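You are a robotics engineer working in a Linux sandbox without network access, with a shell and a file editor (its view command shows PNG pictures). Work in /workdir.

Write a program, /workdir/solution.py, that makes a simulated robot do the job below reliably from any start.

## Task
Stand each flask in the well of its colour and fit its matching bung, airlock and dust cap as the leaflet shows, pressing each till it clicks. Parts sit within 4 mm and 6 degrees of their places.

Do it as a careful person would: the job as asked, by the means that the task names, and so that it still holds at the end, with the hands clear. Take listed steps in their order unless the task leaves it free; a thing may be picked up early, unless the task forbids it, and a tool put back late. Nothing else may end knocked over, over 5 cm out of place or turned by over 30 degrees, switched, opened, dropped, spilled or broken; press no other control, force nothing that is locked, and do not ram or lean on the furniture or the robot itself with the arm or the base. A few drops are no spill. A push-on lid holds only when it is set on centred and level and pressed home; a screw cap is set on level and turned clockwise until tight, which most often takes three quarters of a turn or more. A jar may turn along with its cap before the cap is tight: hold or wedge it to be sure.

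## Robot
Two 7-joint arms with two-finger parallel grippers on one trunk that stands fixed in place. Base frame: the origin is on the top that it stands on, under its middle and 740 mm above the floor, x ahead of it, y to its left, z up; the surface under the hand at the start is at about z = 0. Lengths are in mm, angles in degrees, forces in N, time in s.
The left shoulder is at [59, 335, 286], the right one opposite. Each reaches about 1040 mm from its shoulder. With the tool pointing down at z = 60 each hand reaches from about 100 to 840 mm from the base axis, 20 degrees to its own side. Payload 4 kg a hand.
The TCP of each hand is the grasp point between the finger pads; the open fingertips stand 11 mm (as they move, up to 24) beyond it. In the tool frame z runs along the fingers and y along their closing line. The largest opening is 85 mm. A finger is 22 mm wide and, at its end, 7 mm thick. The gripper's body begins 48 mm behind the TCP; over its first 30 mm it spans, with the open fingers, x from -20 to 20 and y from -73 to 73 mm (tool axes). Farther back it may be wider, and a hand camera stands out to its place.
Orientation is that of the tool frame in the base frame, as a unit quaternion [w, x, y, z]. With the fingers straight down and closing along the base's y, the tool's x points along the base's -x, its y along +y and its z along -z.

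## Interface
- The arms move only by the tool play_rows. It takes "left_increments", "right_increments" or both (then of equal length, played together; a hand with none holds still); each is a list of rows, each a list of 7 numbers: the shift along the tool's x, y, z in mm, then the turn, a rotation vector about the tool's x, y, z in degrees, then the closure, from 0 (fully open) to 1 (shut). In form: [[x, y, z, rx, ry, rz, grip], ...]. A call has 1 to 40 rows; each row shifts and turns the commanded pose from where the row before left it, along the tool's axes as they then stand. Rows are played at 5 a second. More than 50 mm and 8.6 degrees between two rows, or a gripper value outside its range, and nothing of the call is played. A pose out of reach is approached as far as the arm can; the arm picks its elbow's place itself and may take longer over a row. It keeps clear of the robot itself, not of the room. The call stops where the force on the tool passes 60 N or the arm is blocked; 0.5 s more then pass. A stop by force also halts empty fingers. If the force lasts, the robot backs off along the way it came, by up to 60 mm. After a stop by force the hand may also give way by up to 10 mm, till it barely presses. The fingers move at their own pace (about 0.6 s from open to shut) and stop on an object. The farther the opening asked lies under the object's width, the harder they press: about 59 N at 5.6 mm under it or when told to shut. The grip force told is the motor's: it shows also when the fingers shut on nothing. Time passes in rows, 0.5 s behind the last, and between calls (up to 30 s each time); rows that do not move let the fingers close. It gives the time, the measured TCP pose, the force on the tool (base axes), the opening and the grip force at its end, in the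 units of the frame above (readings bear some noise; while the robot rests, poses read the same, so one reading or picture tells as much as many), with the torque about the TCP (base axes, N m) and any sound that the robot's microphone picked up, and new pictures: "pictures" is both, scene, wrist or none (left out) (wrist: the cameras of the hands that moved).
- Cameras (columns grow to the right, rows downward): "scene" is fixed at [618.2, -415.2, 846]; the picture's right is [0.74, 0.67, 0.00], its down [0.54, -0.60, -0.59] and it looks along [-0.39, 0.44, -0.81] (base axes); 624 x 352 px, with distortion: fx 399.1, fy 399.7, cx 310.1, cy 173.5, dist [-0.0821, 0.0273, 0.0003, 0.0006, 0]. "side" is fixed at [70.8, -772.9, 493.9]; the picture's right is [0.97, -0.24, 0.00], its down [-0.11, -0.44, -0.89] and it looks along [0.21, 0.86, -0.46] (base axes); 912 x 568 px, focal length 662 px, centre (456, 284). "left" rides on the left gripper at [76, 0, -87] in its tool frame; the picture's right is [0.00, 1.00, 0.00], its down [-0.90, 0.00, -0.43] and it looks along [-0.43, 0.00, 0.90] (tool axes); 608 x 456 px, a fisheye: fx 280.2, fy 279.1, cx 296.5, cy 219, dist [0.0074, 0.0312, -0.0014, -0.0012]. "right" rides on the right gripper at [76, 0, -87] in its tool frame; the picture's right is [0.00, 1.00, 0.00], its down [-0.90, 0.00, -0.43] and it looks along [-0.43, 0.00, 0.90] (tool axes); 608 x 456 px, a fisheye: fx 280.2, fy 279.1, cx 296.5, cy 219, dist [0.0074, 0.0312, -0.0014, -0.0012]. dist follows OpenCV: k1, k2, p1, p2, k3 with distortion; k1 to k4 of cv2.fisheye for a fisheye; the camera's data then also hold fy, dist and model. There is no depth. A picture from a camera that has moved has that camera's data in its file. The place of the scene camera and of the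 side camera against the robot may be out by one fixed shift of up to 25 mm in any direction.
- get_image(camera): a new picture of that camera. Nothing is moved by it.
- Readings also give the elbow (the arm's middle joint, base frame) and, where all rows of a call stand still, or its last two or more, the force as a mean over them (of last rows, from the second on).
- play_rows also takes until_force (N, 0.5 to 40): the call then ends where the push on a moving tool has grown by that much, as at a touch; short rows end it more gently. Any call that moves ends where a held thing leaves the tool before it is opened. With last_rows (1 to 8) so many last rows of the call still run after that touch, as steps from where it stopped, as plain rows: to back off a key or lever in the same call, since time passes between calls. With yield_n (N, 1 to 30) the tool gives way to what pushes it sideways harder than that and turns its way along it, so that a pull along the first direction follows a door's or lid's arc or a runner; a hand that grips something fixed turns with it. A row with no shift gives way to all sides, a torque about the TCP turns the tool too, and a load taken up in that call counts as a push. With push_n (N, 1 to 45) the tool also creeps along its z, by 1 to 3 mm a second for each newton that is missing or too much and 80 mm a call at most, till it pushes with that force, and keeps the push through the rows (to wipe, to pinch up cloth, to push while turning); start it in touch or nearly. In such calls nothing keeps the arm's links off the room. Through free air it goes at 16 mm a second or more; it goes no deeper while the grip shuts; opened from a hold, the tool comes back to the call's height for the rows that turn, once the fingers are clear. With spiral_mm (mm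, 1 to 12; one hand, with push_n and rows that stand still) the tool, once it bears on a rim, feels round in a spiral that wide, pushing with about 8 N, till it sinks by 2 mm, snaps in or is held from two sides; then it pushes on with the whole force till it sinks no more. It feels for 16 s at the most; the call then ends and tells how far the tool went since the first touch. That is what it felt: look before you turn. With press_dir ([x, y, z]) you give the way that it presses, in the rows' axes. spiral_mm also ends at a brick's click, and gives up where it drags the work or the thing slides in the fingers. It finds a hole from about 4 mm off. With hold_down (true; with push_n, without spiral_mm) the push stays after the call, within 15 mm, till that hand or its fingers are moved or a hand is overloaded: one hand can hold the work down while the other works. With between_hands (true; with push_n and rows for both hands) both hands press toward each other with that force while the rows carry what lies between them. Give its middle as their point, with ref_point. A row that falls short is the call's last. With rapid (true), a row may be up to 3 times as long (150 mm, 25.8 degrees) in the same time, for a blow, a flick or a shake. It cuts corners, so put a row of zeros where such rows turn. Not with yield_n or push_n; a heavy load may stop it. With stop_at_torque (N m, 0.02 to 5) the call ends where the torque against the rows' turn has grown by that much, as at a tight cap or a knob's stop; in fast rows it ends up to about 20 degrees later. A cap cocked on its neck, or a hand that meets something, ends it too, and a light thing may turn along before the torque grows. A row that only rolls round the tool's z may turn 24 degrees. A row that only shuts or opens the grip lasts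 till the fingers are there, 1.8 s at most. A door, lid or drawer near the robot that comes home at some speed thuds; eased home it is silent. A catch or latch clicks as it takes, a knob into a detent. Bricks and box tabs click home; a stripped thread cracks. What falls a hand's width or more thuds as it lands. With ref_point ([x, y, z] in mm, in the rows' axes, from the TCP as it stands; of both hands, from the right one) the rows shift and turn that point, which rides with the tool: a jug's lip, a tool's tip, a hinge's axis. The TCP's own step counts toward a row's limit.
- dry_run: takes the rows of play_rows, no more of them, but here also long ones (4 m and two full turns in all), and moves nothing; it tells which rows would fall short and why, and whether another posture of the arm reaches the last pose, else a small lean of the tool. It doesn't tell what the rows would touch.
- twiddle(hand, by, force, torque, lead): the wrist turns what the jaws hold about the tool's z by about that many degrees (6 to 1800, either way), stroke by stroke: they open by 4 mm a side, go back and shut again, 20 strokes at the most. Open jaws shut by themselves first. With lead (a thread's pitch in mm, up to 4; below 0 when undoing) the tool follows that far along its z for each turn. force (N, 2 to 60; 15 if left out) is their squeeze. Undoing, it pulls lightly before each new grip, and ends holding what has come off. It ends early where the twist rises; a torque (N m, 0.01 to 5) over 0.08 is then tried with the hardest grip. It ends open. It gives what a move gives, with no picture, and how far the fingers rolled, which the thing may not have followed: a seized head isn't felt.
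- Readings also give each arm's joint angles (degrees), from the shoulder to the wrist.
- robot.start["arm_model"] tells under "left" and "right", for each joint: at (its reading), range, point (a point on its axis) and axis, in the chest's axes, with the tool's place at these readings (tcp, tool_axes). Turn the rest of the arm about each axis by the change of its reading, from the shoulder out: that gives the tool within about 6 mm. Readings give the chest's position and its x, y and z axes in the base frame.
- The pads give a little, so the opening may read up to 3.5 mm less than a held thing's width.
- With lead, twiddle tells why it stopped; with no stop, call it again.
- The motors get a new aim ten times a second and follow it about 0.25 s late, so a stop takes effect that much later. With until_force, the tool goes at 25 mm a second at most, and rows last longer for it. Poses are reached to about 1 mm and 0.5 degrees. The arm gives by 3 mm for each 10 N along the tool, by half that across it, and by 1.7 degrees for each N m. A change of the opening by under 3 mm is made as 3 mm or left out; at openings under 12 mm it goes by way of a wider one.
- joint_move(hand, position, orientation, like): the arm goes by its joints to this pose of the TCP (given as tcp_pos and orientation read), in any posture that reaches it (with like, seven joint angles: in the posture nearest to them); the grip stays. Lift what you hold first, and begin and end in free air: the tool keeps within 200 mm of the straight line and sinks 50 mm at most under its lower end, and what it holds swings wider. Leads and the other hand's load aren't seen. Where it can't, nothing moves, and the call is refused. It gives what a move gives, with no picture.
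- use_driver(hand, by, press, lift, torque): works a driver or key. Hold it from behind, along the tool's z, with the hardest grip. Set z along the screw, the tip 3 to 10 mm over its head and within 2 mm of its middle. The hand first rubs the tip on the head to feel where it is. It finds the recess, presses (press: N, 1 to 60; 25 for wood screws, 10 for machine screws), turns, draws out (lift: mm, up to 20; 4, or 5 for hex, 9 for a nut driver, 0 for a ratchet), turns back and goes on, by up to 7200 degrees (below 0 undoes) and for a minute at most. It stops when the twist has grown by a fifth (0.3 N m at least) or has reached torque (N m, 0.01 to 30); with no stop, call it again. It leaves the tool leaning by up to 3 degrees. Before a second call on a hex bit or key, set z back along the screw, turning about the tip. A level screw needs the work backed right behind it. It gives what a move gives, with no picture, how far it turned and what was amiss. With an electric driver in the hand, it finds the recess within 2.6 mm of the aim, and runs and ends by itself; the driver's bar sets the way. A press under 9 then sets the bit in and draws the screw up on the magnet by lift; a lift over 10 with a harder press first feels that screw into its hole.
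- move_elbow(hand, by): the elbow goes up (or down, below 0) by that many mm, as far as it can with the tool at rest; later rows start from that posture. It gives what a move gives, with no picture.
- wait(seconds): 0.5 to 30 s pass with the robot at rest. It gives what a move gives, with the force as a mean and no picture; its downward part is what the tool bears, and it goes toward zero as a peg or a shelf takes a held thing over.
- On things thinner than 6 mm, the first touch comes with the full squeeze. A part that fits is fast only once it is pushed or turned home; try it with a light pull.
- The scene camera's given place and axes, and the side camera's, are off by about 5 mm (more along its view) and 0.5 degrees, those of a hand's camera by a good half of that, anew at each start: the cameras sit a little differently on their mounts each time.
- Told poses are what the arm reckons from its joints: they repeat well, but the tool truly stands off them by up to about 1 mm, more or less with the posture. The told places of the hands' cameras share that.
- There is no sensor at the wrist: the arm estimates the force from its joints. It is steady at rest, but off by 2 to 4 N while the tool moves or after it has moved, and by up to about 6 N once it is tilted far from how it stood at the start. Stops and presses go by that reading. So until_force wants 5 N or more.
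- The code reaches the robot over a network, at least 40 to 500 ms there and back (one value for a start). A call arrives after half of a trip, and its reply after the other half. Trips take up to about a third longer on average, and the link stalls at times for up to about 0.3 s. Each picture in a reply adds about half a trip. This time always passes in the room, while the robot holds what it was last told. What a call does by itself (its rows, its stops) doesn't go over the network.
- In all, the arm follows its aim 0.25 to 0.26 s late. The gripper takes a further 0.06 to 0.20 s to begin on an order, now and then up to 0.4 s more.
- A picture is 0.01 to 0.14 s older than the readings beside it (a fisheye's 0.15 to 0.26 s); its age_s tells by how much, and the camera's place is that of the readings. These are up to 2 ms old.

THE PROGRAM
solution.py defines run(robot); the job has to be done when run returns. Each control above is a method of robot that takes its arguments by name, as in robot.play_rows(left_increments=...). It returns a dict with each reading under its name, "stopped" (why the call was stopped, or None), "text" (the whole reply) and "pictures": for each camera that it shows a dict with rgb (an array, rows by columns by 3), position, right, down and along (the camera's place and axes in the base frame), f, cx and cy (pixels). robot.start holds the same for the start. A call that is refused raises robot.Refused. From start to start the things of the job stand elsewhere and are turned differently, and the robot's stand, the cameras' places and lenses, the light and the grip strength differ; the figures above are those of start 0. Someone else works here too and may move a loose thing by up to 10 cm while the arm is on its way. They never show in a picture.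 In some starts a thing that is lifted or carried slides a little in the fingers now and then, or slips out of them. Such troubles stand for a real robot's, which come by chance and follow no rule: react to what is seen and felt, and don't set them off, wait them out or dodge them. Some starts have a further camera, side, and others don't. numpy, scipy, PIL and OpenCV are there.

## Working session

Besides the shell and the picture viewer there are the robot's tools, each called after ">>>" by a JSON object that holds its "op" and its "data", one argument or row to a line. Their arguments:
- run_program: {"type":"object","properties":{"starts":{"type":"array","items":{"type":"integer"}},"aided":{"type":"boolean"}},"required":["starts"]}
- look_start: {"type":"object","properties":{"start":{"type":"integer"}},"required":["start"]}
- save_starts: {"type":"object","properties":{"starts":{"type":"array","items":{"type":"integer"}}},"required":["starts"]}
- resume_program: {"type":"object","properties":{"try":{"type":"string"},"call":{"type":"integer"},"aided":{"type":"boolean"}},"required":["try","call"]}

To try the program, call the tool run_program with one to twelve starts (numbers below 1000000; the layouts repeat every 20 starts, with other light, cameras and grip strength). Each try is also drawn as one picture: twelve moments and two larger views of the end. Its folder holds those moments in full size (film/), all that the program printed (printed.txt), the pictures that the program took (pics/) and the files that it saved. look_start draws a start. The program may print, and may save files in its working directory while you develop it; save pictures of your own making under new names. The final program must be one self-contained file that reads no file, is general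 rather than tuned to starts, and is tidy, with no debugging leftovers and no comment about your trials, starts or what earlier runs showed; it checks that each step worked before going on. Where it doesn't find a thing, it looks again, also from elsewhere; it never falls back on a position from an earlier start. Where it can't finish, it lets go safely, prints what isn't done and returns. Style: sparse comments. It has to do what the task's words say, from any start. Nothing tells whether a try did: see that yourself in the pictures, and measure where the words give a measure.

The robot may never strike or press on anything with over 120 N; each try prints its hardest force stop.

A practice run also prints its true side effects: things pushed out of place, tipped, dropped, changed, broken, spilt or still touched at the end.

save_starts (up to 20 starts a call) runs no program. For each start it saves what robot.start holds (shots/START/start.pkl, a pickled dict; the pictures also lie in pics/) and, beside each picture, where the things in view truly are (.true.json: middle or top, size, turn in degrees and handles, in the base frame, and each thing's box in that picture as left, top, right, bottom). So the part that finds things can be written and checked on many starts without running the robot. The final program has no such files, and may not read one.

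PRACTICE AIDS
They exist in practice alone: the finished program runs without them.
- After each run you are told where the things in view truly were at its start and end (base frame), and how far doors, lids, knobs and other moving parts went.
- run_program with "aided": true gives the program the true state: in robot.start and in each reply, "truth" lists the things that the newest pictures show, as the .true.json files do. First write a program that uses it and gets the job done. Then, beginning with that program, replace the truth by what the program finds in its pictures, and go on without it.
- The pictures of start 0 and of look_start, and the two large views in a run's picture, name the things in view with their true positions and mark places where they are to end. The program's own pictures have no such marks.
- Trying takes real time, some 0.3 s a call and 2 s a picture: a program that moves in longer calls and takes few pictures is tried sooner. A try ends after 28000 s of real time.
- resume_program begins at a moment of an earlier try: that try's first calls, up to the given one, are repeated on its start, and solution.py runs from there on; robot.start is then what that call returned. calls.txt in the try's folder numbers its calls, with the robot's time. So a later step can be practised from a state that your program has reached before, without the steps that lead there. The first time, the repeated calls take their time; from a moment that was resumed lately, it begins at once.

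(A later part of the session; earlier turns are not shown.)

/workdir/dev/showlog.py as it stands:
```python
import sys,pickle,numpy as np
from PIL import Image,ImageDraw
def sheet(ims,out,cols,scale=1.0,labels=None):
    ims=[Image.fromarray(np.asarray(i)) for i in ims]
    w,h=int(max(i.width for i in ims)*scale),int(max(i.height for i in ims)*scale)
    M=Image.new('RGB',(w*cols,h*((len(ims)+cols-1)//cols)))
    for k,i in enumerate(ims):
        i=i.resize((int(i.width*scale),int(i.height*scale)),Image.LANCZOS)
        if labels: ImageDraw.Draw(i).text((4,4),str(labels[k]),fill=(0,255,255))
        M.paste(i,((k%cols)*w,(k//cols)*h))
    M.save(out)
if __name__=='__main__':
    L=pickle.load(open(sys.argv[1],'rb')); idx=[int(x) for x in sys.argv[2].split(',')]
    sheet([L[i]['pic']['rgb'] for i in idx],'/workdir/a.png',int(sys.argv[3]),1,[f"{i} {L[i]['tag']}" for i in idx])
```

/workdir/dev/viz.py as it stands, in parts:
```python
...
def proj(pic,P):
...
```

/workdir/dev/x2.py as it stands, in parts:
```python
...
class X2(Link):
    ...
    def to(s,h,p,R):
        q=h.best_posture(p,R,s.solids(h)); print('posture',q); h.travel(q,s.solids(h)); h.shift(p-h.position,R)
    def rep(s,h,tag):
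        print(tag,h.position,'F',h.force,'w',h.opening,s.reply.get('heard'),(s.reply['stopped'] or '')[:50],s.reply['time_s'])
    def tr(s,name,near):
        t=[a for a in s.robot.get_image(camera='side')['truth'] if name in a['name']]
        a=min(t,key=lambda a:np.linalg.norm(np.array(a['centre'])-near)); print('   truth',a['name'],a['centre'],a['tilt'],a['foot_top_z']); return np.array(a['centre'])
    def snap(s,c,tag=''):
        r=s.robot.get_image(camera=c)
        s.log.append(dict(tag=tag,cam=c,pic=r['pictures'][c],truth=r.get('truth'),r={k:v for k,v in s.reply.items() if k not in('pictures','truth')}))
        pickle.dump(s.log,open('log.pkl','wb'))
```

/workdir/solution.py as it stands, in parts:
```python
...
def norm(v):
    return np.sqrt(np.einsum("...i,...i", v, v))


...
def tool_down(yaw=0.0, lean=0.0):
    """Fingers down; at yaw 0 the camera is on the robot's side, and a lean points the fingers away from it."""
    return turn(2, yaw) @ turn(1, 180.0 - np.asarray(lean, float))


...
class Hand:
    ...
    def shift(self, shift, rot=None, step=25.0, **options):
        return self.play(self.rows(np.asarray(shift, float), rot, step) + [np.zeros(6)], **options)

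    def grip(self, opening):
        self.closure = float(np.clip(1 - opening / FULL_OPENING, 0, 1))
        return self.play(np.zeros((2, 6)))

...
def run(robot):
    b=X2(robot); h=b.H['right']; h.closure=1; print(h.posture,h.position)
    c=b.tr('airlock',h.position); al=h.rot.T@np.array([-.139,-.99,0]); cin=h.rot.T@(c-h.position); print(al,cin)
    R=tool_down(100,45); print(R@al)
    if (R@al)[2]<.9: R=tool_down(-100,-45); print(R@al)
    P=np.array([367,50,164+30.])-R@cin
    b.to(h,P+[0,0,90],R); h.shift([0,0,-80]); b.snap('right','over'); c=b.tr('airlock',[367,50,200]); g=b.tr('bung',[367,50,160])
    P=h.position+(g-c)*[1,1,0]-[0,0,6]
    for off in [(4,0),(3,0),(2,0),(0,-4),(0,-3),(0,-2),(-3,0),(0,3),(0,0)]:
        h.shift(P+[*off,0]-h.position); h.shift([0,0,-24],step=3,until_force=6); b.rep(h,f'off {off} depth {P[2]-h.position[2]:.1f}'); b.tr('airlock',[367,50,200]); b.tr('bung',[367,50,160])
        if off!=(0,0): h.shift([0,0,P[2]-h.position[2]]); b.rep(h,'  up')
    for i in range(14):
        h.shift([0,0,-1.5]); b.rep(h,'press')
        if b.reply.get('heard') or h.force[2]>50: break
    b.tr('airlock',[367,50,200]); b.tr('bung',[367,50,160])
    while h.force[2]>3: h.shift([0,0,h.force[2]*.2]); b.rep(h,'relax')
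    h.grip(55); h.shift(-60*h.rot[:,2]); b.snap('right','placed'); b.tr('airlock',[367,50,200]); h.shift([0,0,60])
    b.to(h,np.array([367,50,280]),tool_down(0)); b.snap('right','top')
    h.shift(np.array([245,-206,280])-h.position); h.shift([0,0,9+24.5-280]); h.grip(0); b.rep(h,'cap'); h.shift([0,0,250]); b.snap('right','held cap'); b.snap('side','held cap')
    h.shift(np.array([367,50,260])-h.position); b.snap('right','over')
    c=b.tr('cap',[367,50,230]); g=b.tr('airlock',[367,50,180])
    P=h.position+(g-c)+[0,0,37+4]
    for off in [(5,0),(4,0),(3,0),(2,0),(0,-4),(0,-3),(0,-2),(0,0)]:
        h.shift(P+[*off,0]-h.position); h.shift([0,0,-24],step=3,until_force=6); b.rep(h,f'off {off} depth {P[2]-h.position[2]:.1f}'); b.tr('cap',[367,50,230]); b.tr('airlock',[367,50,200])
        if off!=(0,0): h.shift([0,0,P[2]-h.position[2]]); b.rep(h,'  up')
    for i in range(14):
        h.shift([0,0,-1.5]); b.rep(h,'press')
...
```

>>> {"op": "resume_program", "data": {
  "try": "006_start0",
  "call": 53,
  "aided": true
}}

```text
start 0: the program ran to its end; ended at 232 s after 152 calls; force stops 0; side effects: none; picture: runs/012_start0/film.png
truly, at the start (base frame, mm): slate flask stand middle [367.0, 50.0, 27.0], turned 88.0 degrees; ginger flask middle [424.0, 335.0, 70.0], turned 53.0 degrees; nettle flask middle [260.0, 230.0, 70.0], turned 38.0 degrees; bramble flask middle [408.0, 249.0, 70.0], turned 92.0 degrees; rubber bung middle [158.0, -13.0, 14.0], turned 66.0 degrees; airlock middle [428.0, -125.0, 24.0], turned -29.0 degrees; dust cap middle [257.0, 39.0, 16.0], turned -126.0 degrees; rubber bung middle [210.0, 306.0, 23.0], turned 119.0 degrees; airlock middle [296.0, -354.0, 15.0], turned -90.0 degrees; dust cap middle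 [245.0, -206.0, 16.0], turned -176.0 degrees; rubber bung middle [190.0, -188.0, 23.0], turned 119.0 degrees; airlock middle [363.0, -269.0, 15.0], turned 172.0 degrees; dust cap middle [81.0, -33.0, 7.0], turned 98.0 degrees; airlock leaflet middle [617.0, 62.0, 133.0], turned -85.0 degrees; airlock parts board middle [305.0, 60.0, 13.0], turned -90.0 degrees
truly, at the end (base frame, mm): slate flask stand middle [367.0, 50.0, 27.0], turned 88.0 degrees; ginger flask middle [424.0, 335.0, 70.0], turned 53.0 degrees; nettle flask middle [368.0, 50.0, 88.0], turned 38.0 degrees; bramble flask middle [408.0, 249.0, 70.0], turned 92.0 degrees; rubber bung middle [158.0, -13.0, 14.0], turned 66.0 degrees; airlock middle [428.0, -125.0, 24.0], turned -29.0 degrees; dust cap middle [257.0, 39.0, 16.0], turned -126.0 degrees; rubber bung middle [368.0, 50.0, 151.0], turned 59.0 degrees; airlock middle [296.0, -354.0, 15.0], turned -90.0 degrees; dust cap middle [245.0, -206.0, 16.0], turned -176.0 degrees; rubber bung middle [190.0, -188.0, 23.0], turned 119.0 degrees; airlock middle [368.0, 50.0, 178.0], turned 22.0 degrees; dust cap middle [81.0, -33.0, 7.0], turned 98.0 degrees; airlock leaflet middle [617.0, 62.0, 133.0], turned -85.0 degrees
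1.2  0.4 -1.1] w 0.0 None  189.3
off (3, 0) depth 46.0 [463.4  58.  415.9] F [1.3 1.7 0.1] w 0.0 None  192.5
   truth dust cap [257.0, 39.0, 16.0] 0 [9.0, 23.0]
   truth airlock [368.0, 50.0, 178.0] 0 [148.0, 208.0]
  up [463.   58.1 440.6] F [ 0.6 -0.8 -0.8] w 0.0 None  193.7
off (2, 0) depth 45.1 [464.2  58.6 416.8] F [ 0.7 -0.5  0.7] w 0.0 None  196.8
   truth dust cap [257.0, 39.0, 16.0] 0 [9.0, 23.0]
   truth airlock [368.0, 50.0, 178.0] 0 [148.0, 208.0]
  up [463.2  59.  441.4] F [ 0.3 -0.5 -1. ] w 0.0 None  198.0
off (0, -4) depth 43.1 [464.8  58.4 418.8] F [ 0.6  0.6 -0.1] w 0.0 None  201.1
   truth dust cap [257.0, 39.0, 16.0] 0 [9.0, 23.0]
   truth airlock [368.0, 50.0, 178.0] 0 [148.0, 208.0]
  up [465.1  58.1 442.4] F [ 0.4 -0.4 -1.6] w 0.0 None  202.4
off (0, -3) depth 40.8 [465.7  57.2 421.1] F [ 1.7 -0.8  0.6] w 0.0 None  205.6
   truth dust cap [257.0, 39.0, 16.0] 0 [9.0, 23.0]
   truth airlock [368.0, 50.0, 178.0] 0 [148.0, 208.0]
  up [465.6  57.5 446.6] F [ 0.3 -0.1 -1.3] w 0.0 None  207.2
off (0, -2) depth 37.4 [466.   56.3 424.5] F [ 0.7  0.8 -0.1] w 0.0 None  210.3
   truth dust cap [257.0, 39.0, 16.0] 0 [9.0, 23.0]
   truth airlock [368.0, 50.0, 178.0] 0 [148.0, 208.0]
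  up [465.6  56.1 448.8] F [ 1.5  0.4 -0.5] w 0.0 None  211.6
off (0, 0) depth 35.7 [466.2  56.3 426.2] F [ 0.3  0.7 -1.3] w 0.0 None  214.7
   truth dust cap [257.0, 39.0, 16.0] 0 [9.0, 23.0]
   truth airlock [368.0, 50.0, 178.0] 0 [148.0, 208.0]
press [466.3  56.5 424.3] F [ 1.3 -0.3 -0.3] w 0.0 None  216.0
press [466.3  56.6 422.6] F [ 0.4 -0.5  0.5] w 0.0 None  217.0
press [466.7  56.9 421.1] F [ 2.  -0.5 -0.3] w 0.0 None  217.9
press [466.6  57.1 419.5] F [ 1.  -1.  -0.6] w 0.0 None  218.9
press [466.7  57.3 418.2] F [ 0.4  0.  -1. ] w 0.0 None  219.9
press [466.4  57.3 416.5] F [ 1.  -0.4 -0.7] w 0.0 None  220.8
press [466.6  57.3 415.4] F [ 1.2 -0.1 -0.6] w 0.0 None  221.8
press [466.7  57.2 413.6] F [ 1.5 -0.2 -0.7] w 0.0 None  222.8
press [466.5  57.6 412.5] F [ 0.9 -0.4 -0.1] w 0.0 None  223.7
press [466.9  57.6 410.9] F [ 0.5  1.  -1.2] w 0.0 None  224.7
press [466.8  57.2 409. ] F [ 1.1 -0.1 -0.9] w 0.0 None  225.7
press [466.7  57.3 407.6] F [ 1.6  0.  -0.4] w 0.0 None  226.6
press [466.9  57.4 405.8] F [ 1.   0.7 -0.6] w 0.0 None  227.6
press [467.   57.4 404.6] F [ 0.6 -0.4 -1.3] w 0.0 None  228.6
   truth dust cap [257.0, 39.0, 16.0] 0 [9.0, 23.0]
   truth airlock [368.0, 50.0, 178.0] 0 [148.0, 208.0]
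   truth dust cap [257.0, 39.0, 16.0] 0 [9.0, 23.0]
```

```bash
cd /workdir; head -75 runs/012_start0/printed.txt | cut -c1-130; python3 dev/showlog.py runs/012_start0/log.pkl 0,1,2,3 2
```

```text
[ -83.8   63.6  -98.2  122.2 -154.3  -53.1 -121.5] [ 360.6 -288.8  225.3]
   truth airlock [363.0, -269.0, 214.0] 90 [196.0, 232.0]
[-7.05766800e-01 -4.64247503e-04 -7.08035316e-01] [ 6.07477057 -0.35552311 22.10114852]
[ 7.35740540e-04 -1.49909713e-03  9.99709063e-01]
posture [ 23.68831499  15.62982135   0.         106.74502806 -53.54161671
  58.67142598 -73.87053288]
   truth airlock [367.0, 51.0, 204.0] 0 [174.0, 234.0]
   truth rubber bung [367.0, 50.0, 151.0] 0 [137.0, 164.0]
off (4, 0) depth 3.7 [372.8  38.8 213.9] F [-0.7 -0.5 -0.5] w 29.2 None stopped in row 4 (right hand): the force on the to 102.3
   truth airlock [371.0, 50.0, 194.0] 0 [164.0, 224.0]
   truth rubber bung [367.0, 50.0, 151.0] 0 [137.0, 164.0]
  up [372.6  38.7 217.3] F [-1.3 -0.7 -2.3] w 29.2 None  103.5
off (3, 0) depth 18.1 [370.4  38.3 199.5] F [-2.4 -0.3 -0.6] w 29.2 None stopped in row 8 (right hand): the force on the to 106.8
   truth airlock [368.0, 50.0, 180.0] 0 [149.0, 210.0]
   truth rubber bung [368.0, 50.0, 151.0] 0 [137.0, 164.0]
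  up [371.9  37.9 217.2] F [-0.9  0.3 -1.5] w 29.2 None  107.9
off (2, 0) depth 18.6 [369.5  38.1 199. ] F [-2.3 -0.7 -0.5] w 29.2 None stopped in row 9 (right hand): the force on the to 111.2
   truth airlock [368.0, 50.0, 179.0] 0 [149.0, 210.0]
   truth rubber bung [367.0, 50.0, 151.0] 0 [137.0, 164.0]
  up [369.2  38.  217.4] F [-1.5 -1.  -1.6] w 29.2 None  112.4
off (0, -4) depth 18.3 [368.8  36.1 199.3] F [-1.7  0.6  0.6] w 29.2 None stopped in row 9 (right hand): the force on the to 115.6
   truth airlock [367.0, 48.0, 180.0] 0 [150.0, 210.0]
   truth rubber bung [367.0, 48.0, 151.0] 1 [137.0, 165.0]
  up [368.7  35.5 217.3] F [-0.7 -1.3 -2. ] w 29.2 None  116.8
off (0, -3) depth 18.5 [368.5  36.5 199.1] F [-0.2  0.9 -0.4] w 29.2 None stopped in row 9 (right hand): the force on the to 120.1
   truth airlock [367.0, 48.0, 180.0] 1 [149.0, 210.0]
   truth rubber bung [367.0, 49.0, 151.0] 0 [137.0, 164.0]
  up [368.3  35.9 217. ] F [-0.9  0.3 -1.9] w 29.2 None  121.3
off (0, -2) depth 18.5 [368.8  37.  199.1] F [-0.3  0.3 -0.7] w 29.2 None stopped in row 8 (right hand): the force on the to 124.5
   truth airlock [367.0, 49.0, 180.0] 1 [149.0, 210.0]
   truth rubber bung [367.0, 49.0, 151.0] 0 [137.0, 164.0]
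  up [369.   36.4 217.8] F [ 0.  -1.2 -0.9] w 29.2 None  125.7
off (-3, 0) depth 3.9 [365.3  38.5 213.7] F [-1.4  0.4 -0.4] w 29.2 None stopped in row 4 (right hand): the force on the to 128.0
   truth airlock [364.0, 50.0, 194.0] 1 [164.0, 224.0]
   truth rubber bung [367.0, 50.0, 151.0] 0 [137.0, 164.0]
  up [365.1  38.3 217.2] F [-0.6 -0.5 -1.8] w 29.2 None  129.2
off (0, 3) depth 3.9 [368.9  41.3 213.7] F [-1.6  0.1 -0.8] w 29.2 None stopped in row 4 (right hand): the force on the to 131.5
   truth airlock [367.0, 53.0, 194.0] 1 [164.0, 224.0]
   truth rubber bung [367.0, 50.0, 151.0] 0 [137.0, 164.0]
  up [368.5  41.3 217.9] F [-0.4  0.3 -2.7] w 29.2 None  132.7
off (0, 0) depth 18.6 [368.8  37.6 199. ] F [0.  0.  0.2] w 29.2 None stopped in row 9 (right hand): the force on the to 136.0
   truth airlock [367.0, 49.0, 180.0] 1 [149.0, 210.0]
   truth rubber bung [367.0, 50.0, 151.0] 0 [137.0, 164.0]
press [368.8  37.7 199. ] F [0.  0.1 2. ] w 29.2 None  137.1
press [369.   37.7 198.8] F [-0.3 -0.3  5.9] w 29.2 None  138.1
press [369.1  37.7 198.8] F [-0.8 -0.7  8. ] w 29.2 None  139.1
press [369.3  37.7 198.7] F [-1.2 -1.4 12. ] w 29.2 None  140.0
press [369.3  37.7 198.4] F [-1.7 -1.9 14.1] w 29.2 None  141.0
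press [369.3  37.8 198.3] F [-1.9 -2.1 16.1] w 29.2 None  142.0
press [369.4  37.8 198.2] F [-2.6 -2.6 19. ] w 29.2 None  142.9
press [369.3  37.6 198. ] F [-2.4 -2.5 20.3] w 29.2 None  143.9
press [369.4  37.6 197.4] F [-1.9 -2.  25.3] w 29.2 snap  144.9
   truth airlock [367.0, 50.0, 178.0] 1 [148.0, 208.0]
   truth rubber bung [368.0, 50.0, 151.0] 0 [137.0, 164.0]
relax [369.3  37.6 197.4] F [-0.5 -0.4 14.5] w 29.2 None  146.1
relax [369.1  37.5 197.6] F [0.2 0.3 9.1] w 29.2 None  147.0
relax [369.   37.4 197.6] F [-0.7  1.   3.7] w 29.2 None  148.0
relax [369.   37.4 197.6] F [-0.7  1.1  3.8] w 29.2 None  148.9
relax [369.1  37.6 197.6] F [-1.   0.8  1.7] w 29.2 None  149.9
   truth airlock [368.0, 50.0, 178.0] 0 [148.0, 208.0]
posture [  18.95735703   37.66730584  -60.           76.69414999 -147.80847965
  -83.38737604  -76.99775009]
cap [ 246.3 -207.6   54.5] F [ 0.3  0.1 -0.8] w 0.0 None  171.7
   truth dust cap [257.0, 39.0, 16.0] 0 [9.0, 23.0]
   truth airlock [368.0, 50.0, 178.0] 0 [148.0, 208.0]
off (5, 0) depth 58.8 [462.8  60.2 403.1] F [ 0.3 -0.5  0. ] w 0.0 None  183.2
   truth dust cap [257.0, 39.0, 16.0] 0 [9.0, 23.0]
   truth airlock [368.0, 50.0, 178.0] 0 [148.0, 208.0]
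  up [462.5  59.7 434.5] F [ 2.  -1.1 -2.1] w 0.0 None  184.8
off (4, 0) depth 50.2 [463.5  59.3 411.7] F [ 1.2 -0.9  0.2] w 0.0 None  187.9
   truth dust cap [257.0, 39.0, 16.0] 0 [9.0, 23.0]
   truth airlock [368.0, 50.0, 178.0] 0 [148.0, 208.0]
  up [462.6  58.5 438.5] F [ 1.2  0.4 -1.1] w 0.0 None  189.3
off (3, 0) depth 46.0 [463.4  58.  415.9] F [1.3 1.7 0.1] w 0.0 None  192.5
   truth dust cap [257.0, 39.0, 16.0] 0 [9.0, 23.0]
```

View /workdir/a.png

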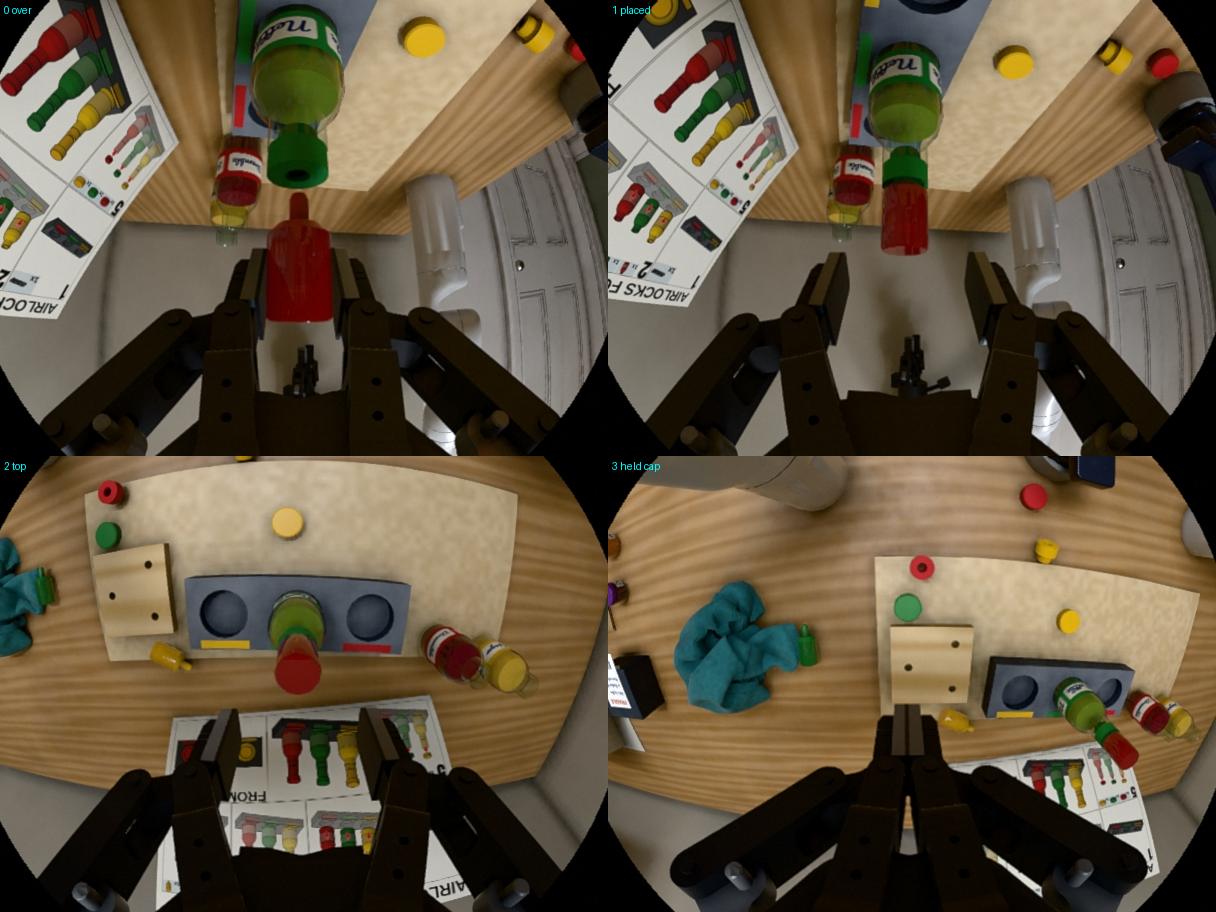

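```bash
cd /workdir; awk '$2>148 && $2<170' runs/012_start0/calls.txt; cat > dev/e8.py <<'E'
def run(robot):
    b=X2(robot); h=b.H['right']; h.grip(55); print(h.posture,h.position)
    b.to(h,np.array([257,39,250]),tool_down(-90))
    h.shift([0,0,-170]); b.snap('right','pre');h.shift(np.array([257,39,9+24.5])-h.position,step=10); b.rep(h,'at'); h.grip(0); b.rep(h,'cap'); h.shift([0,0,230]); b.snap('right','held cap'); b.snap('side','held cap')
    h.shift(np.array([367,50,250])-h.position); b.snap('right','over')
    c=b.tr('cap',[367,50,230]); g=b.tr('airlock',[367,50,180])
    if norm(c-h.position)>40: return
    P=h.position+(g-c)+[0,0,37+4]
    for off in [(6,0),(5,0),(4,0),(3,0),(2,0),(0,-4),(0,-3),(0,-2),(0,3),(-3,0),(1,0)]:
        h.shift(P+[*off,0]-h.position); h.shift([0,0,-24],step=3,until_force=6); b.rep(h,f'off {off} depth {P[2]-h.position[2]:.1f}'); b.tr('cap',[367,50,230])
        if off!=(1,0): h.shift([0,0,P[2]-h.position[2]])
    for i in range(20):
        h.shift([0,0,-1.5]); b.rep(h,'press')
        if b.reply.get('heard') or h.force[2]>50: break
    b.tr('cap',[367,50,230]); b.tr('airlock',[367,50,200])
    while h.force[2]>3: h.shift([0,0,h.force[2]*.4]); b.rep(h,'relax')
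    h.grip(55); h.shift([0,0,40]); b.snap('right','placed'); b.snap('side'); b.tr('cap',[367,50,230])
E
cat src/{10,20,50}*.py dev/model0.py dev/x2.py dev/e8.py > solution.py
```

```text
123 148.9 s play_rows
124 149.9 s play_rows
125 151.3 s play_rows
126 152.7 s play_rows
127 152.7 s get_image
128 152.8 s get_image
129 154.2 s play_rows
130 158.7 s joint_move
131 163.0 s joint_move
132 164.0 s play_rows
133 164.1 s get_image
134 167.3 s play_rows
```

>>> {"op": "resume_program", "data": {
  "try": "012_start0",
  "call": 129,
  "aided": true
}}

```text
start 0: the program ran to its end; ended at 223 s after 74 calls; force stops 0; side effects: none; picture: runs/013_start0/film.png
truly, at the start (base frame, mm): slate flask stand middle [367.0, 50.0, 27.0], turned 88.0 degrees; ginger flask middle [424.0, 335.0, 70.0], turned 53.0 degrees; nettle flask middle [260.0, 230.0, 70.0], turned 38.0 degrees; bramble flask middle [408.0, 249.0, 70.0], turned 92.0 degrees; rubber bung middle [158.0, -13.0, 14.0], turned 66.0 degrees; airlock middle [428.0, -125.0, 24.0], turned -29.0 degrees; dust cap middle [257.0, 39.0, 16.0], turned -126.0 degrees; rubber bung middle [210.0, 306.0, 23.0], turned 119.0 degrees; airlock middle [296.0, -354.0, 15.0], turned -90.0 degrees; dust cap middle [245.0, -206.0, 16.0], turned -176.0 degrees; rubber bung middle [190.0, -188.0, 23.0], turned 119.0 degrees; airlock middle [363.0, -269.0, 15.0], turned 172.0 degrees; dust cap middle [81.0, -33.0, 7.0], turned 98.0 degrees; airlock leaflet middle [617.0, 62.0, 133.0], turned -85.0 degrees; airlock parts board middle [305.0, 60.0, 13.0], turned -90.0 degrees
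truly, at the end (base frame, mm): slate flask stand middle [367.0, 50.0, 27.0], turned 88.0 degrees; ginger flask middle [424.0, 335.0, 70.0], turned 53.0 degrees; nettle flask middle [368.0, 50.0, 88.0], turned 37.0 degrees; bramble flask middle [408.0, 249.0, 70.0], turned 92.0 degrees; rubber bung middle [158.0, -13.0, 14.0], turned 66.0 degrees; airlock middle [428.0, -125.0, 24.0], turned -29.0 degrees; dust cap middle [368.0, 50.0, 206.0], turned -126.0 degrees; rubber bung middle [368.0, 50.0, 151.0], turned 58.0 degrees; airlock middle [296.0, -354.0, 15.0], turned -90.0 degrees; dust cap middle [245.0, -206.0, 16.0], turned -176.0 degrees; rubber bung middle [190.0, -188.0, 23.0], turned 119.0 degrees; airlock middle [368.0, 50.0, 178.0], turned 21.0 degrees; dust cap middle [81.0, -33.0, 7.0], turned 98.0 degrees; airlock parts board middle [305.0, 60.0, 13.0], turned -90.0 degrees; airlock leaflet middle [617.0, 62.0, 133.0], turned -85.0 degrees
cap [373.0, 49.0, 215.0] 0 [208.0, 223.0]
off (4, 0) depth 3.1 [373.   48.7 233. ] F [ 0.1 -1.3  0.4] w 36.7 None stopped in row 4 (right hand): the force on the to 181.3
   truth dust cap [373.0, 49.0, 215.0] 0 [208.0, 222.0]
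off (3, 0) depth 3.2 [371.2  48.5 232.9] F [ 2.2 -0.3 -0.4] w 36.7 None stopped in row 3 (right hand): the force on the to 184.6
   truth dust cap [371.0, 49.0, 215.0] 0 [208.0, 222.0]
off (2, 0) depth 3.4 [370.6  48.6 232.7] F [0.9 0.  0.8] w 36.7 None stopped in row 4 (right hand): the force on the to 187.9
   truth dust cap [370.0, 49.0, 215.0] 0 [208.0, 222.0]
off (0, -4) depth 3.3 [368.5  45.  232.8] F [1.1 0.3 0.6] w 36.7 None stopped in row 4 (right hand): the force on the to 191.3
   truth dust cap [368.0, 45.0, 215.0] 0 [208.0, 222.0]
off (0, -3) depth 3.7 [368.3  46.3 232.4] F [1.4 0.4 0.2] w 36.7 None stopped in row 4 (right hand): the force on the to 194.7
   truth dust cap [368.0, 47.0, 215.0] 1 [208.0, 222.0]
off (0, -2) depth 10.9 [368.3  47.1 225.2] F [1.8 0.6 1.1] w 36.7 None stopped in row 7 (right hand): the force on the to 198.7
   truth dust cap [368.0, 47.0, 208.0] 1 [200.0, 215.0]
off (0, 3) depth 3.4 [369.2  52.2 232.7] F [-0.1  0.9 -0.4] w 36.7 None stopped in row 4 (right hand): the force on the to 202.2
   truth dust cap [369.0, 52.0, 215.0] 0 [208.0, 223.0]
off (-3, 0) depth 10.9 [367.   48.7 225.2] F [1.4 0.5 1.1] w 36.7 None stopped in row 6 (right hand): the force on the to 206.1
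   truth dust cap [367.0, 49.0, 208.0] 0 [200.0, 215.0]
off (1, 0) depth 10.9 [368.8  48.7 225.2] F [ 0.9 -0.1  1.1] w 36.7 None stopped in row 6 (right hand): the force on the to 209.9
   truth dust cap [369.0, 49.0, 208.0] 0 [201.0, 215.0]
press [369.2  48.5 225.1] F [ 0.6 -0.2  3.2] w 36.7 None  211.0
press [369.3  48.7 225.1] F [ 0.3 -0.5  4.4] w 36.7 None  212.0
press [369.5  48.9 225. ] F [-0.1 -0.5  6.7] w 36.7 None  212.9
press [369.5  49.5 225.2] F [-0.7 -1.  10.2] w 36.7 None  213.9
press [370.1  49.7 224.9] F [-0.7 -0.9 12.1] w 36.7 None  214.8
press [370.1  49.7 224.7] F [-1.3 -1.5 14.7] w 36.7 None  215.8
press [370.4  49.9 224.7] F [-1.6 -2.  16.1] w 36.7 None  216.8
press [369.5  49.7 223.8] F [-0.8 -2.3 18.4] w 36.7 snap  217.7
   truth dust cap [369.0, 50.0, 206.0] 0 [199.0, 213.0]
   truth airlock [369.0, 50.0, 178.0] 0 [148.0, 208.0]
relax [369.3  49.2 223.8] F [0.6 0.3 5.3] w 36.7 None  218.9
relax [369.9  48.8 223.8] F [1.2 0.5 2. ] w 36.7 None  219.9
   truth dust cap [368.0, 50.0, 206.0] 0 [199.0, 213.0]
```

```bash
cd /workdir; python3 dev/showlog.py runs/013_start0/log.pkl 0,1,3,4 2
python3 - <<'E'
import cv2,pickle
L=pickle.load(open('runs/013_start0/log.pkl','rb'))
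im=L[-1]['pic']['rgb'];cv2.imwrite('b.png',cv2.resize(im[60:400,350:750,::-1],None,fx=2.5,fy=2.5,interpolation=cv2.INTER_CUBIC))
E
```

```text
(no output)
```

View /workdir/a.png

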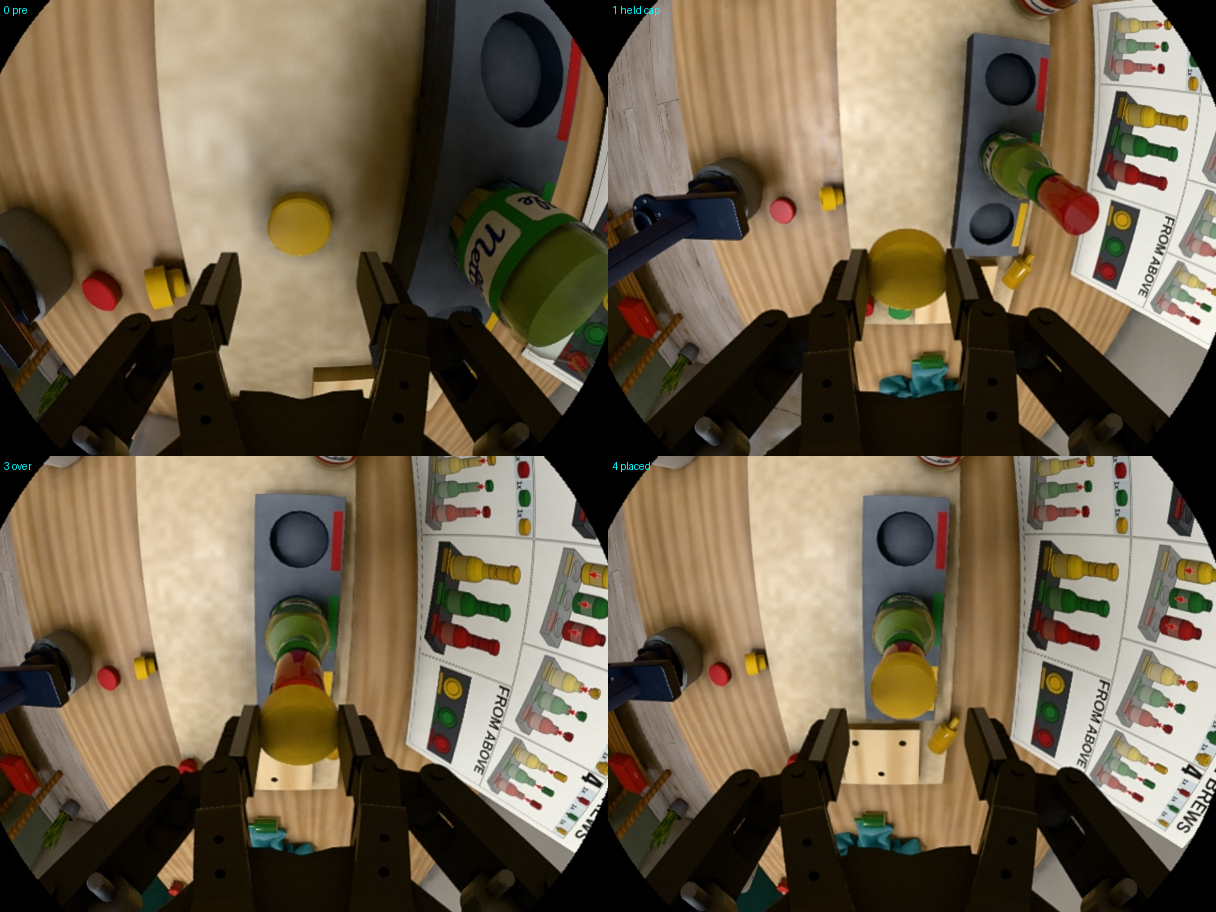

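```bash
cd /workdir; cat > dev/data.py <<'E'
import pickle,glob,json,sys,numpy as np
sys.path.insert(0,'/workdir')
LOGS={int(p.split('start')[1].split('/')[0]):p for d in('007','008','009','014') for p in glob.glob(f'/workdir/runs/{d}_start*/log.pkl')}
def load(s): return pickle.load(open(LOGS[s],'rb'))
def things(log):
    out=[]
    for e in log:
        for a in e['truth'] or []:
            if not any(a['name']==b['name'] and np.linalg.norm(np.subtract(a.get('centre',[0]*3),b.get('centre',[0]*3)))<4 for b in out): out.append(a)
    return out
E
python3 dev/showlog.py runs/008_start25/log.pkl 0,1,2,3,4,5,6,7,8 3; python3 -c "
import sys;sys.path.insert(0,'dev')
from data import *
print(sorted(LOGS)); L=load(25); print(len(things(L))); print(L[0]['pic'].keys()); print([(s,load(s)[0]['pic']['rgb'].shape,load(s)[0]['pic']['f'],load(s)[6]['pic']['f']) for s in (20,21,22,24,30)])"
```

```text
[20, 21, 22, 24, 25, 26, 28, 29, 30, 31, 32, 33, 34, 35, 36, 37, 38, 39]
16
dict_keys(['position', 'right', 'down', 'along', 'f', 'cx', 'cy', 'fy', 'dist', 'model', 'age_s', 'rgb'])
[(20, (456, 608, 3), 280.2, 280.2), (21, (456, 608, 3), 280.2, 280.2), (22, (456, 608, 3), 280.2, 280.2), (24, (456, 608, 3), 280.2, 280.2), (30, (456, 608, 3), 280.2, 280.2)]
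```

View /workdir/a.png

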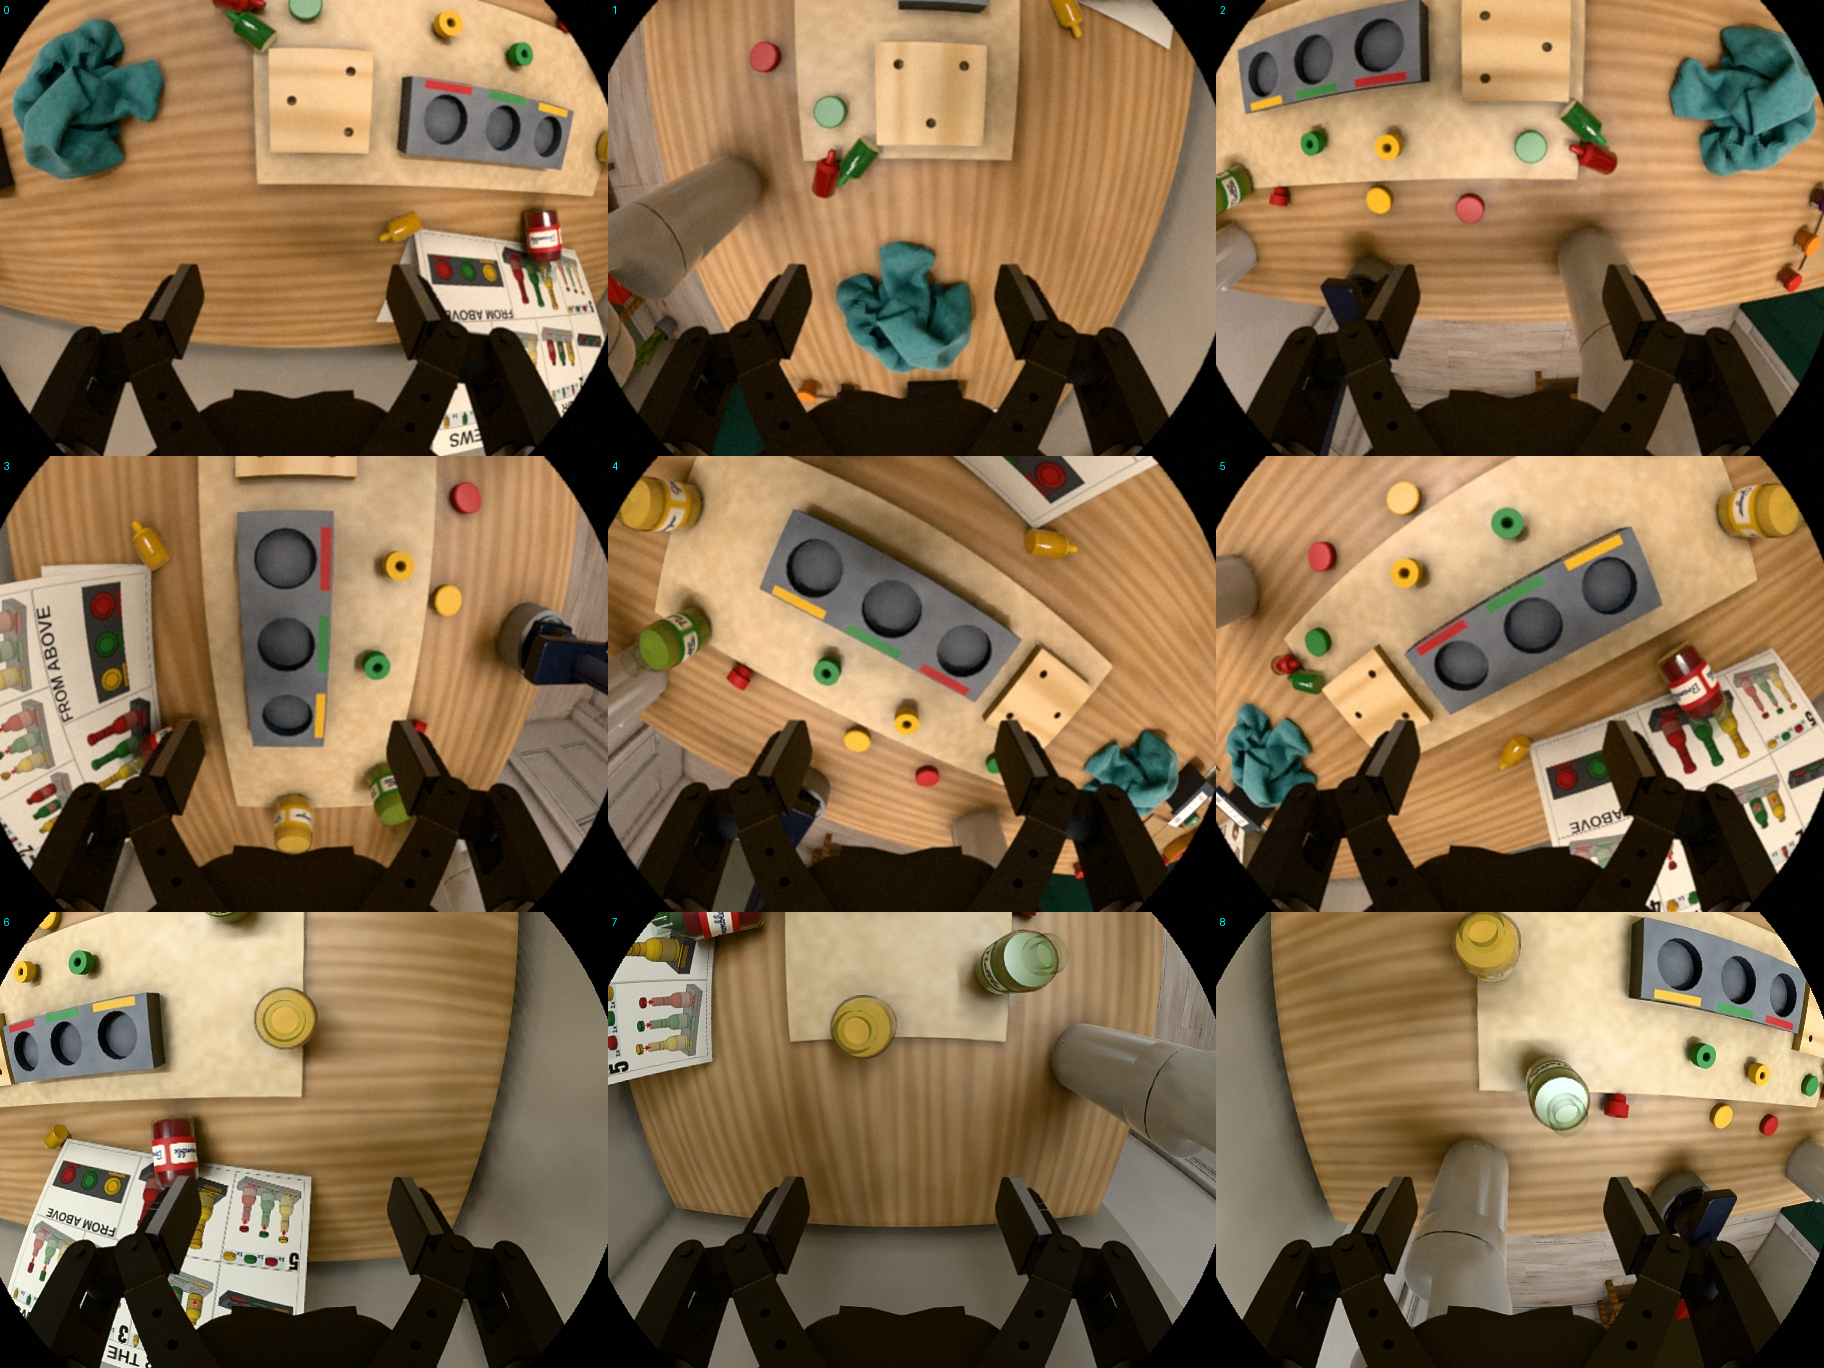

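```bash
cd /workdir; cat > dev/t.py <<'E'
import sys; sys.path.insert(0,'dev')
from viz import *; from data import *
rng=np.random.default_rng(0)
S={k:[] for k in('board','table','stand','cloth','small','flask','leaf')}
def samp(pic,P):
    uv=proj(pic,P); u,v=uv.T
    ok=(v>3)&(v<260)&(np.hypot(u-296,v-219)<290)&(u>3)&(u<604)
    return pic['rgb'][v[ok].round().astype(int),u[ok].round().astype(int)].astype(float)+1
for s in sorted(LOGS):
    L=load(s); T=things(L); g=lambda n:[a for a in T if a['name'].endswith(n)]
    b=np.array(g('board')[0]['centre'])
    for cam in('right','left'):
        pics=[e['pic'] for e in L if e['cam']==cam]
        B=b*[1,1,0]+rng.uniform([-125,-300,9],[125,300,9],(1500,3))
        ref=np.median(np.vstack([samp(p,B) for p in pics]),0); print(s,cam,ref,np.round(np.log(ref[:2]/ref[1:]),2),np.round([np.log(np.median(samp(p,B),0)[1]/np.median(samp(p,B),0)[2]) for p in pics if len(samp(p,B))>100],2))
        for p in pics:
            S['board'].append(samp(p,B[:200])/ref)
            S['table'].append(samp(p,b*[1,1,0]+rng.uniform([-250,-400,0],[200,500,0],(300,3)))/ref)
            for a in T:
                k=a['name'].split()[-1]
                if k in('bung','airlock','cap'): S['small'].append(samp(p,a['centre']+rng.uniform(-6,6,(6,3)))/ref)
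                if k=='flask': S['flask'].append(samp(p,a['centre']+rng.uniform(-14,14,(16,3)))/ref)
                if k=='t-shirt': S['cloth'].append(samp(p,a['centre']+rng.uniform(-40,40,(20,3)))/ref)
                if k=='stand': S['stand'].append(samp(p,a['centre']+rng.uniform(-25,25,(20,3)))/ref)
ims=[]
for ks in (('table',),('board','stand','cloth'),('small',),('flask',)):
    X=np.log(np.vstack(sum([S[k] for k in ks],[]))); u=X[:,0]-X[:,1]; v=X[:,1]-X[:,2]
    H=np.histogram2d(-v,u,bins=(300,300),range=((-3,1.5),(-2,3)))[0]; im=cv2.resize(255-np.uint8(np.clip(np.log1p(H)*70,0,255)),None,fx=2.5,fy=2,interpolation=0); im=np.dstack([im]*3)
    for a in np.arange(-2,3,.5): x=int((a+2)*150); cv2.line(im,(x,0),(x,600),(150,150,255),1); cv2.putText(im,str(a),(x,590),0,.4,(255,0,0))
    for a in np.arange(-1.5,3,.5): y=int((3-a)*600/4.5); cv2.line(im,(0,y),(750,y),(150,150,255),1); cv2.putText(im,str(a),(0,y),0,.4,(255,0,0))
    ims.append(im)
sheet(ims,'a.png',2,1,['table','board','small','flask'])
E
python3 dev/t.py | head -24
```

```text
20 right [182. 160. 121.] [0.13 0.28] [0.24 0.3  0.3  0.29 0.29 0.3 ]
20 left [195. 170. 133.] [0.14 0.25] [0.22 0.26 0.26 0.21 0.27 0.28]
21 right [175. 160. 126.] [0.09 0.24] [0.24 0.22 0.25 0.21 0.25 0.26]
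21 left [220. 199. 160.] [0.1  0.22] [0.23 0.21 0.21 0.19 0.22 0.24]
22 right [182. 151. 109.] [0.19 0.33] [0.33 0.33 0.35 0.33 0.32 0.34]
22 left [187. 159. 121.] [0.16 0.27] [0.25 0.27 0.29 0.22 0.29 0.3 ]
24 right [206. 165. 120.] [0.22 0.32] [0.32 0.34 0.34 0.3  0.29 0.32]
24 left [208. 173. 135.] [0.18 0.25] [0.15 0.29 0.28 0.22 0.22 0.27]
25 right [201. 166. 122.] [0.19 0.31] [0.3  0.29 0.35 0.3  0.31 0.34]
25 left [205. 184. 146.] [0.11 0.23] [0.25 0.24 0.25 0.24 0.25 0.25]
26 right [172. 151. 115.] [0.13 0.27] [0.27 0.27 0.3  0.24 0.25 0.28]
26 left [186. 161. 125.] [0.14 0.25] [0.2  0.26 0.24 0.21 0.16 0.27]
28 right [224. 176. 131.] [0.24 0.3 ] [0.31 0.32 0.34 0.26 0.28 0.32]
28 left [238. 207. 165.] [0.14 0.23] [0.24 0.25 0.25 0.16 0.17 0.24]
29 right [185. 161. 125.] [0.14 0.25] [0.24 0.27 0.27 0.24 0.24 0.26]
29 left [184.  163.5 134. ] [0.12 0.2 ] [0.21 0.24 0.19 0.16 0.19 0.25]
30 right [157. 149. 123.] [0.05 0.19] [0.16 0.21 0.23 0.14 0.16 0.19]
30 left [161. 144. 121.] [0.11 0.17] [0.12 0.19 0.2  0.18 0.1  0.22]
31 right [177. 164. 126.] [0.08 0.26] [0.27 0.27 0.25 0.27 0.25 0.26]
31 left [179. 161. 132.] [0.11 0.2 ] [0.21 0.23 0.13 0.16 0.17 0.25]
32 right [202. 181. 148.] [0.11 0.2 ] [0.19 0.21 0.25 0.16 0.2  0.21]
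32 left [227. 199. 163.] [0.13 0.2 ] [0.21 0.21 0.21 0.2  0.19 0.2 ]
33 right [165. 152. 122.] [0.08 0.22] [0.2  0.2  0.26 0.17 0.22 0.2 ]
33 left [207. 186. 152.] [0.11 0.2 ] [0.19 0.2  0.22 0.19 0.18 0.21]
```

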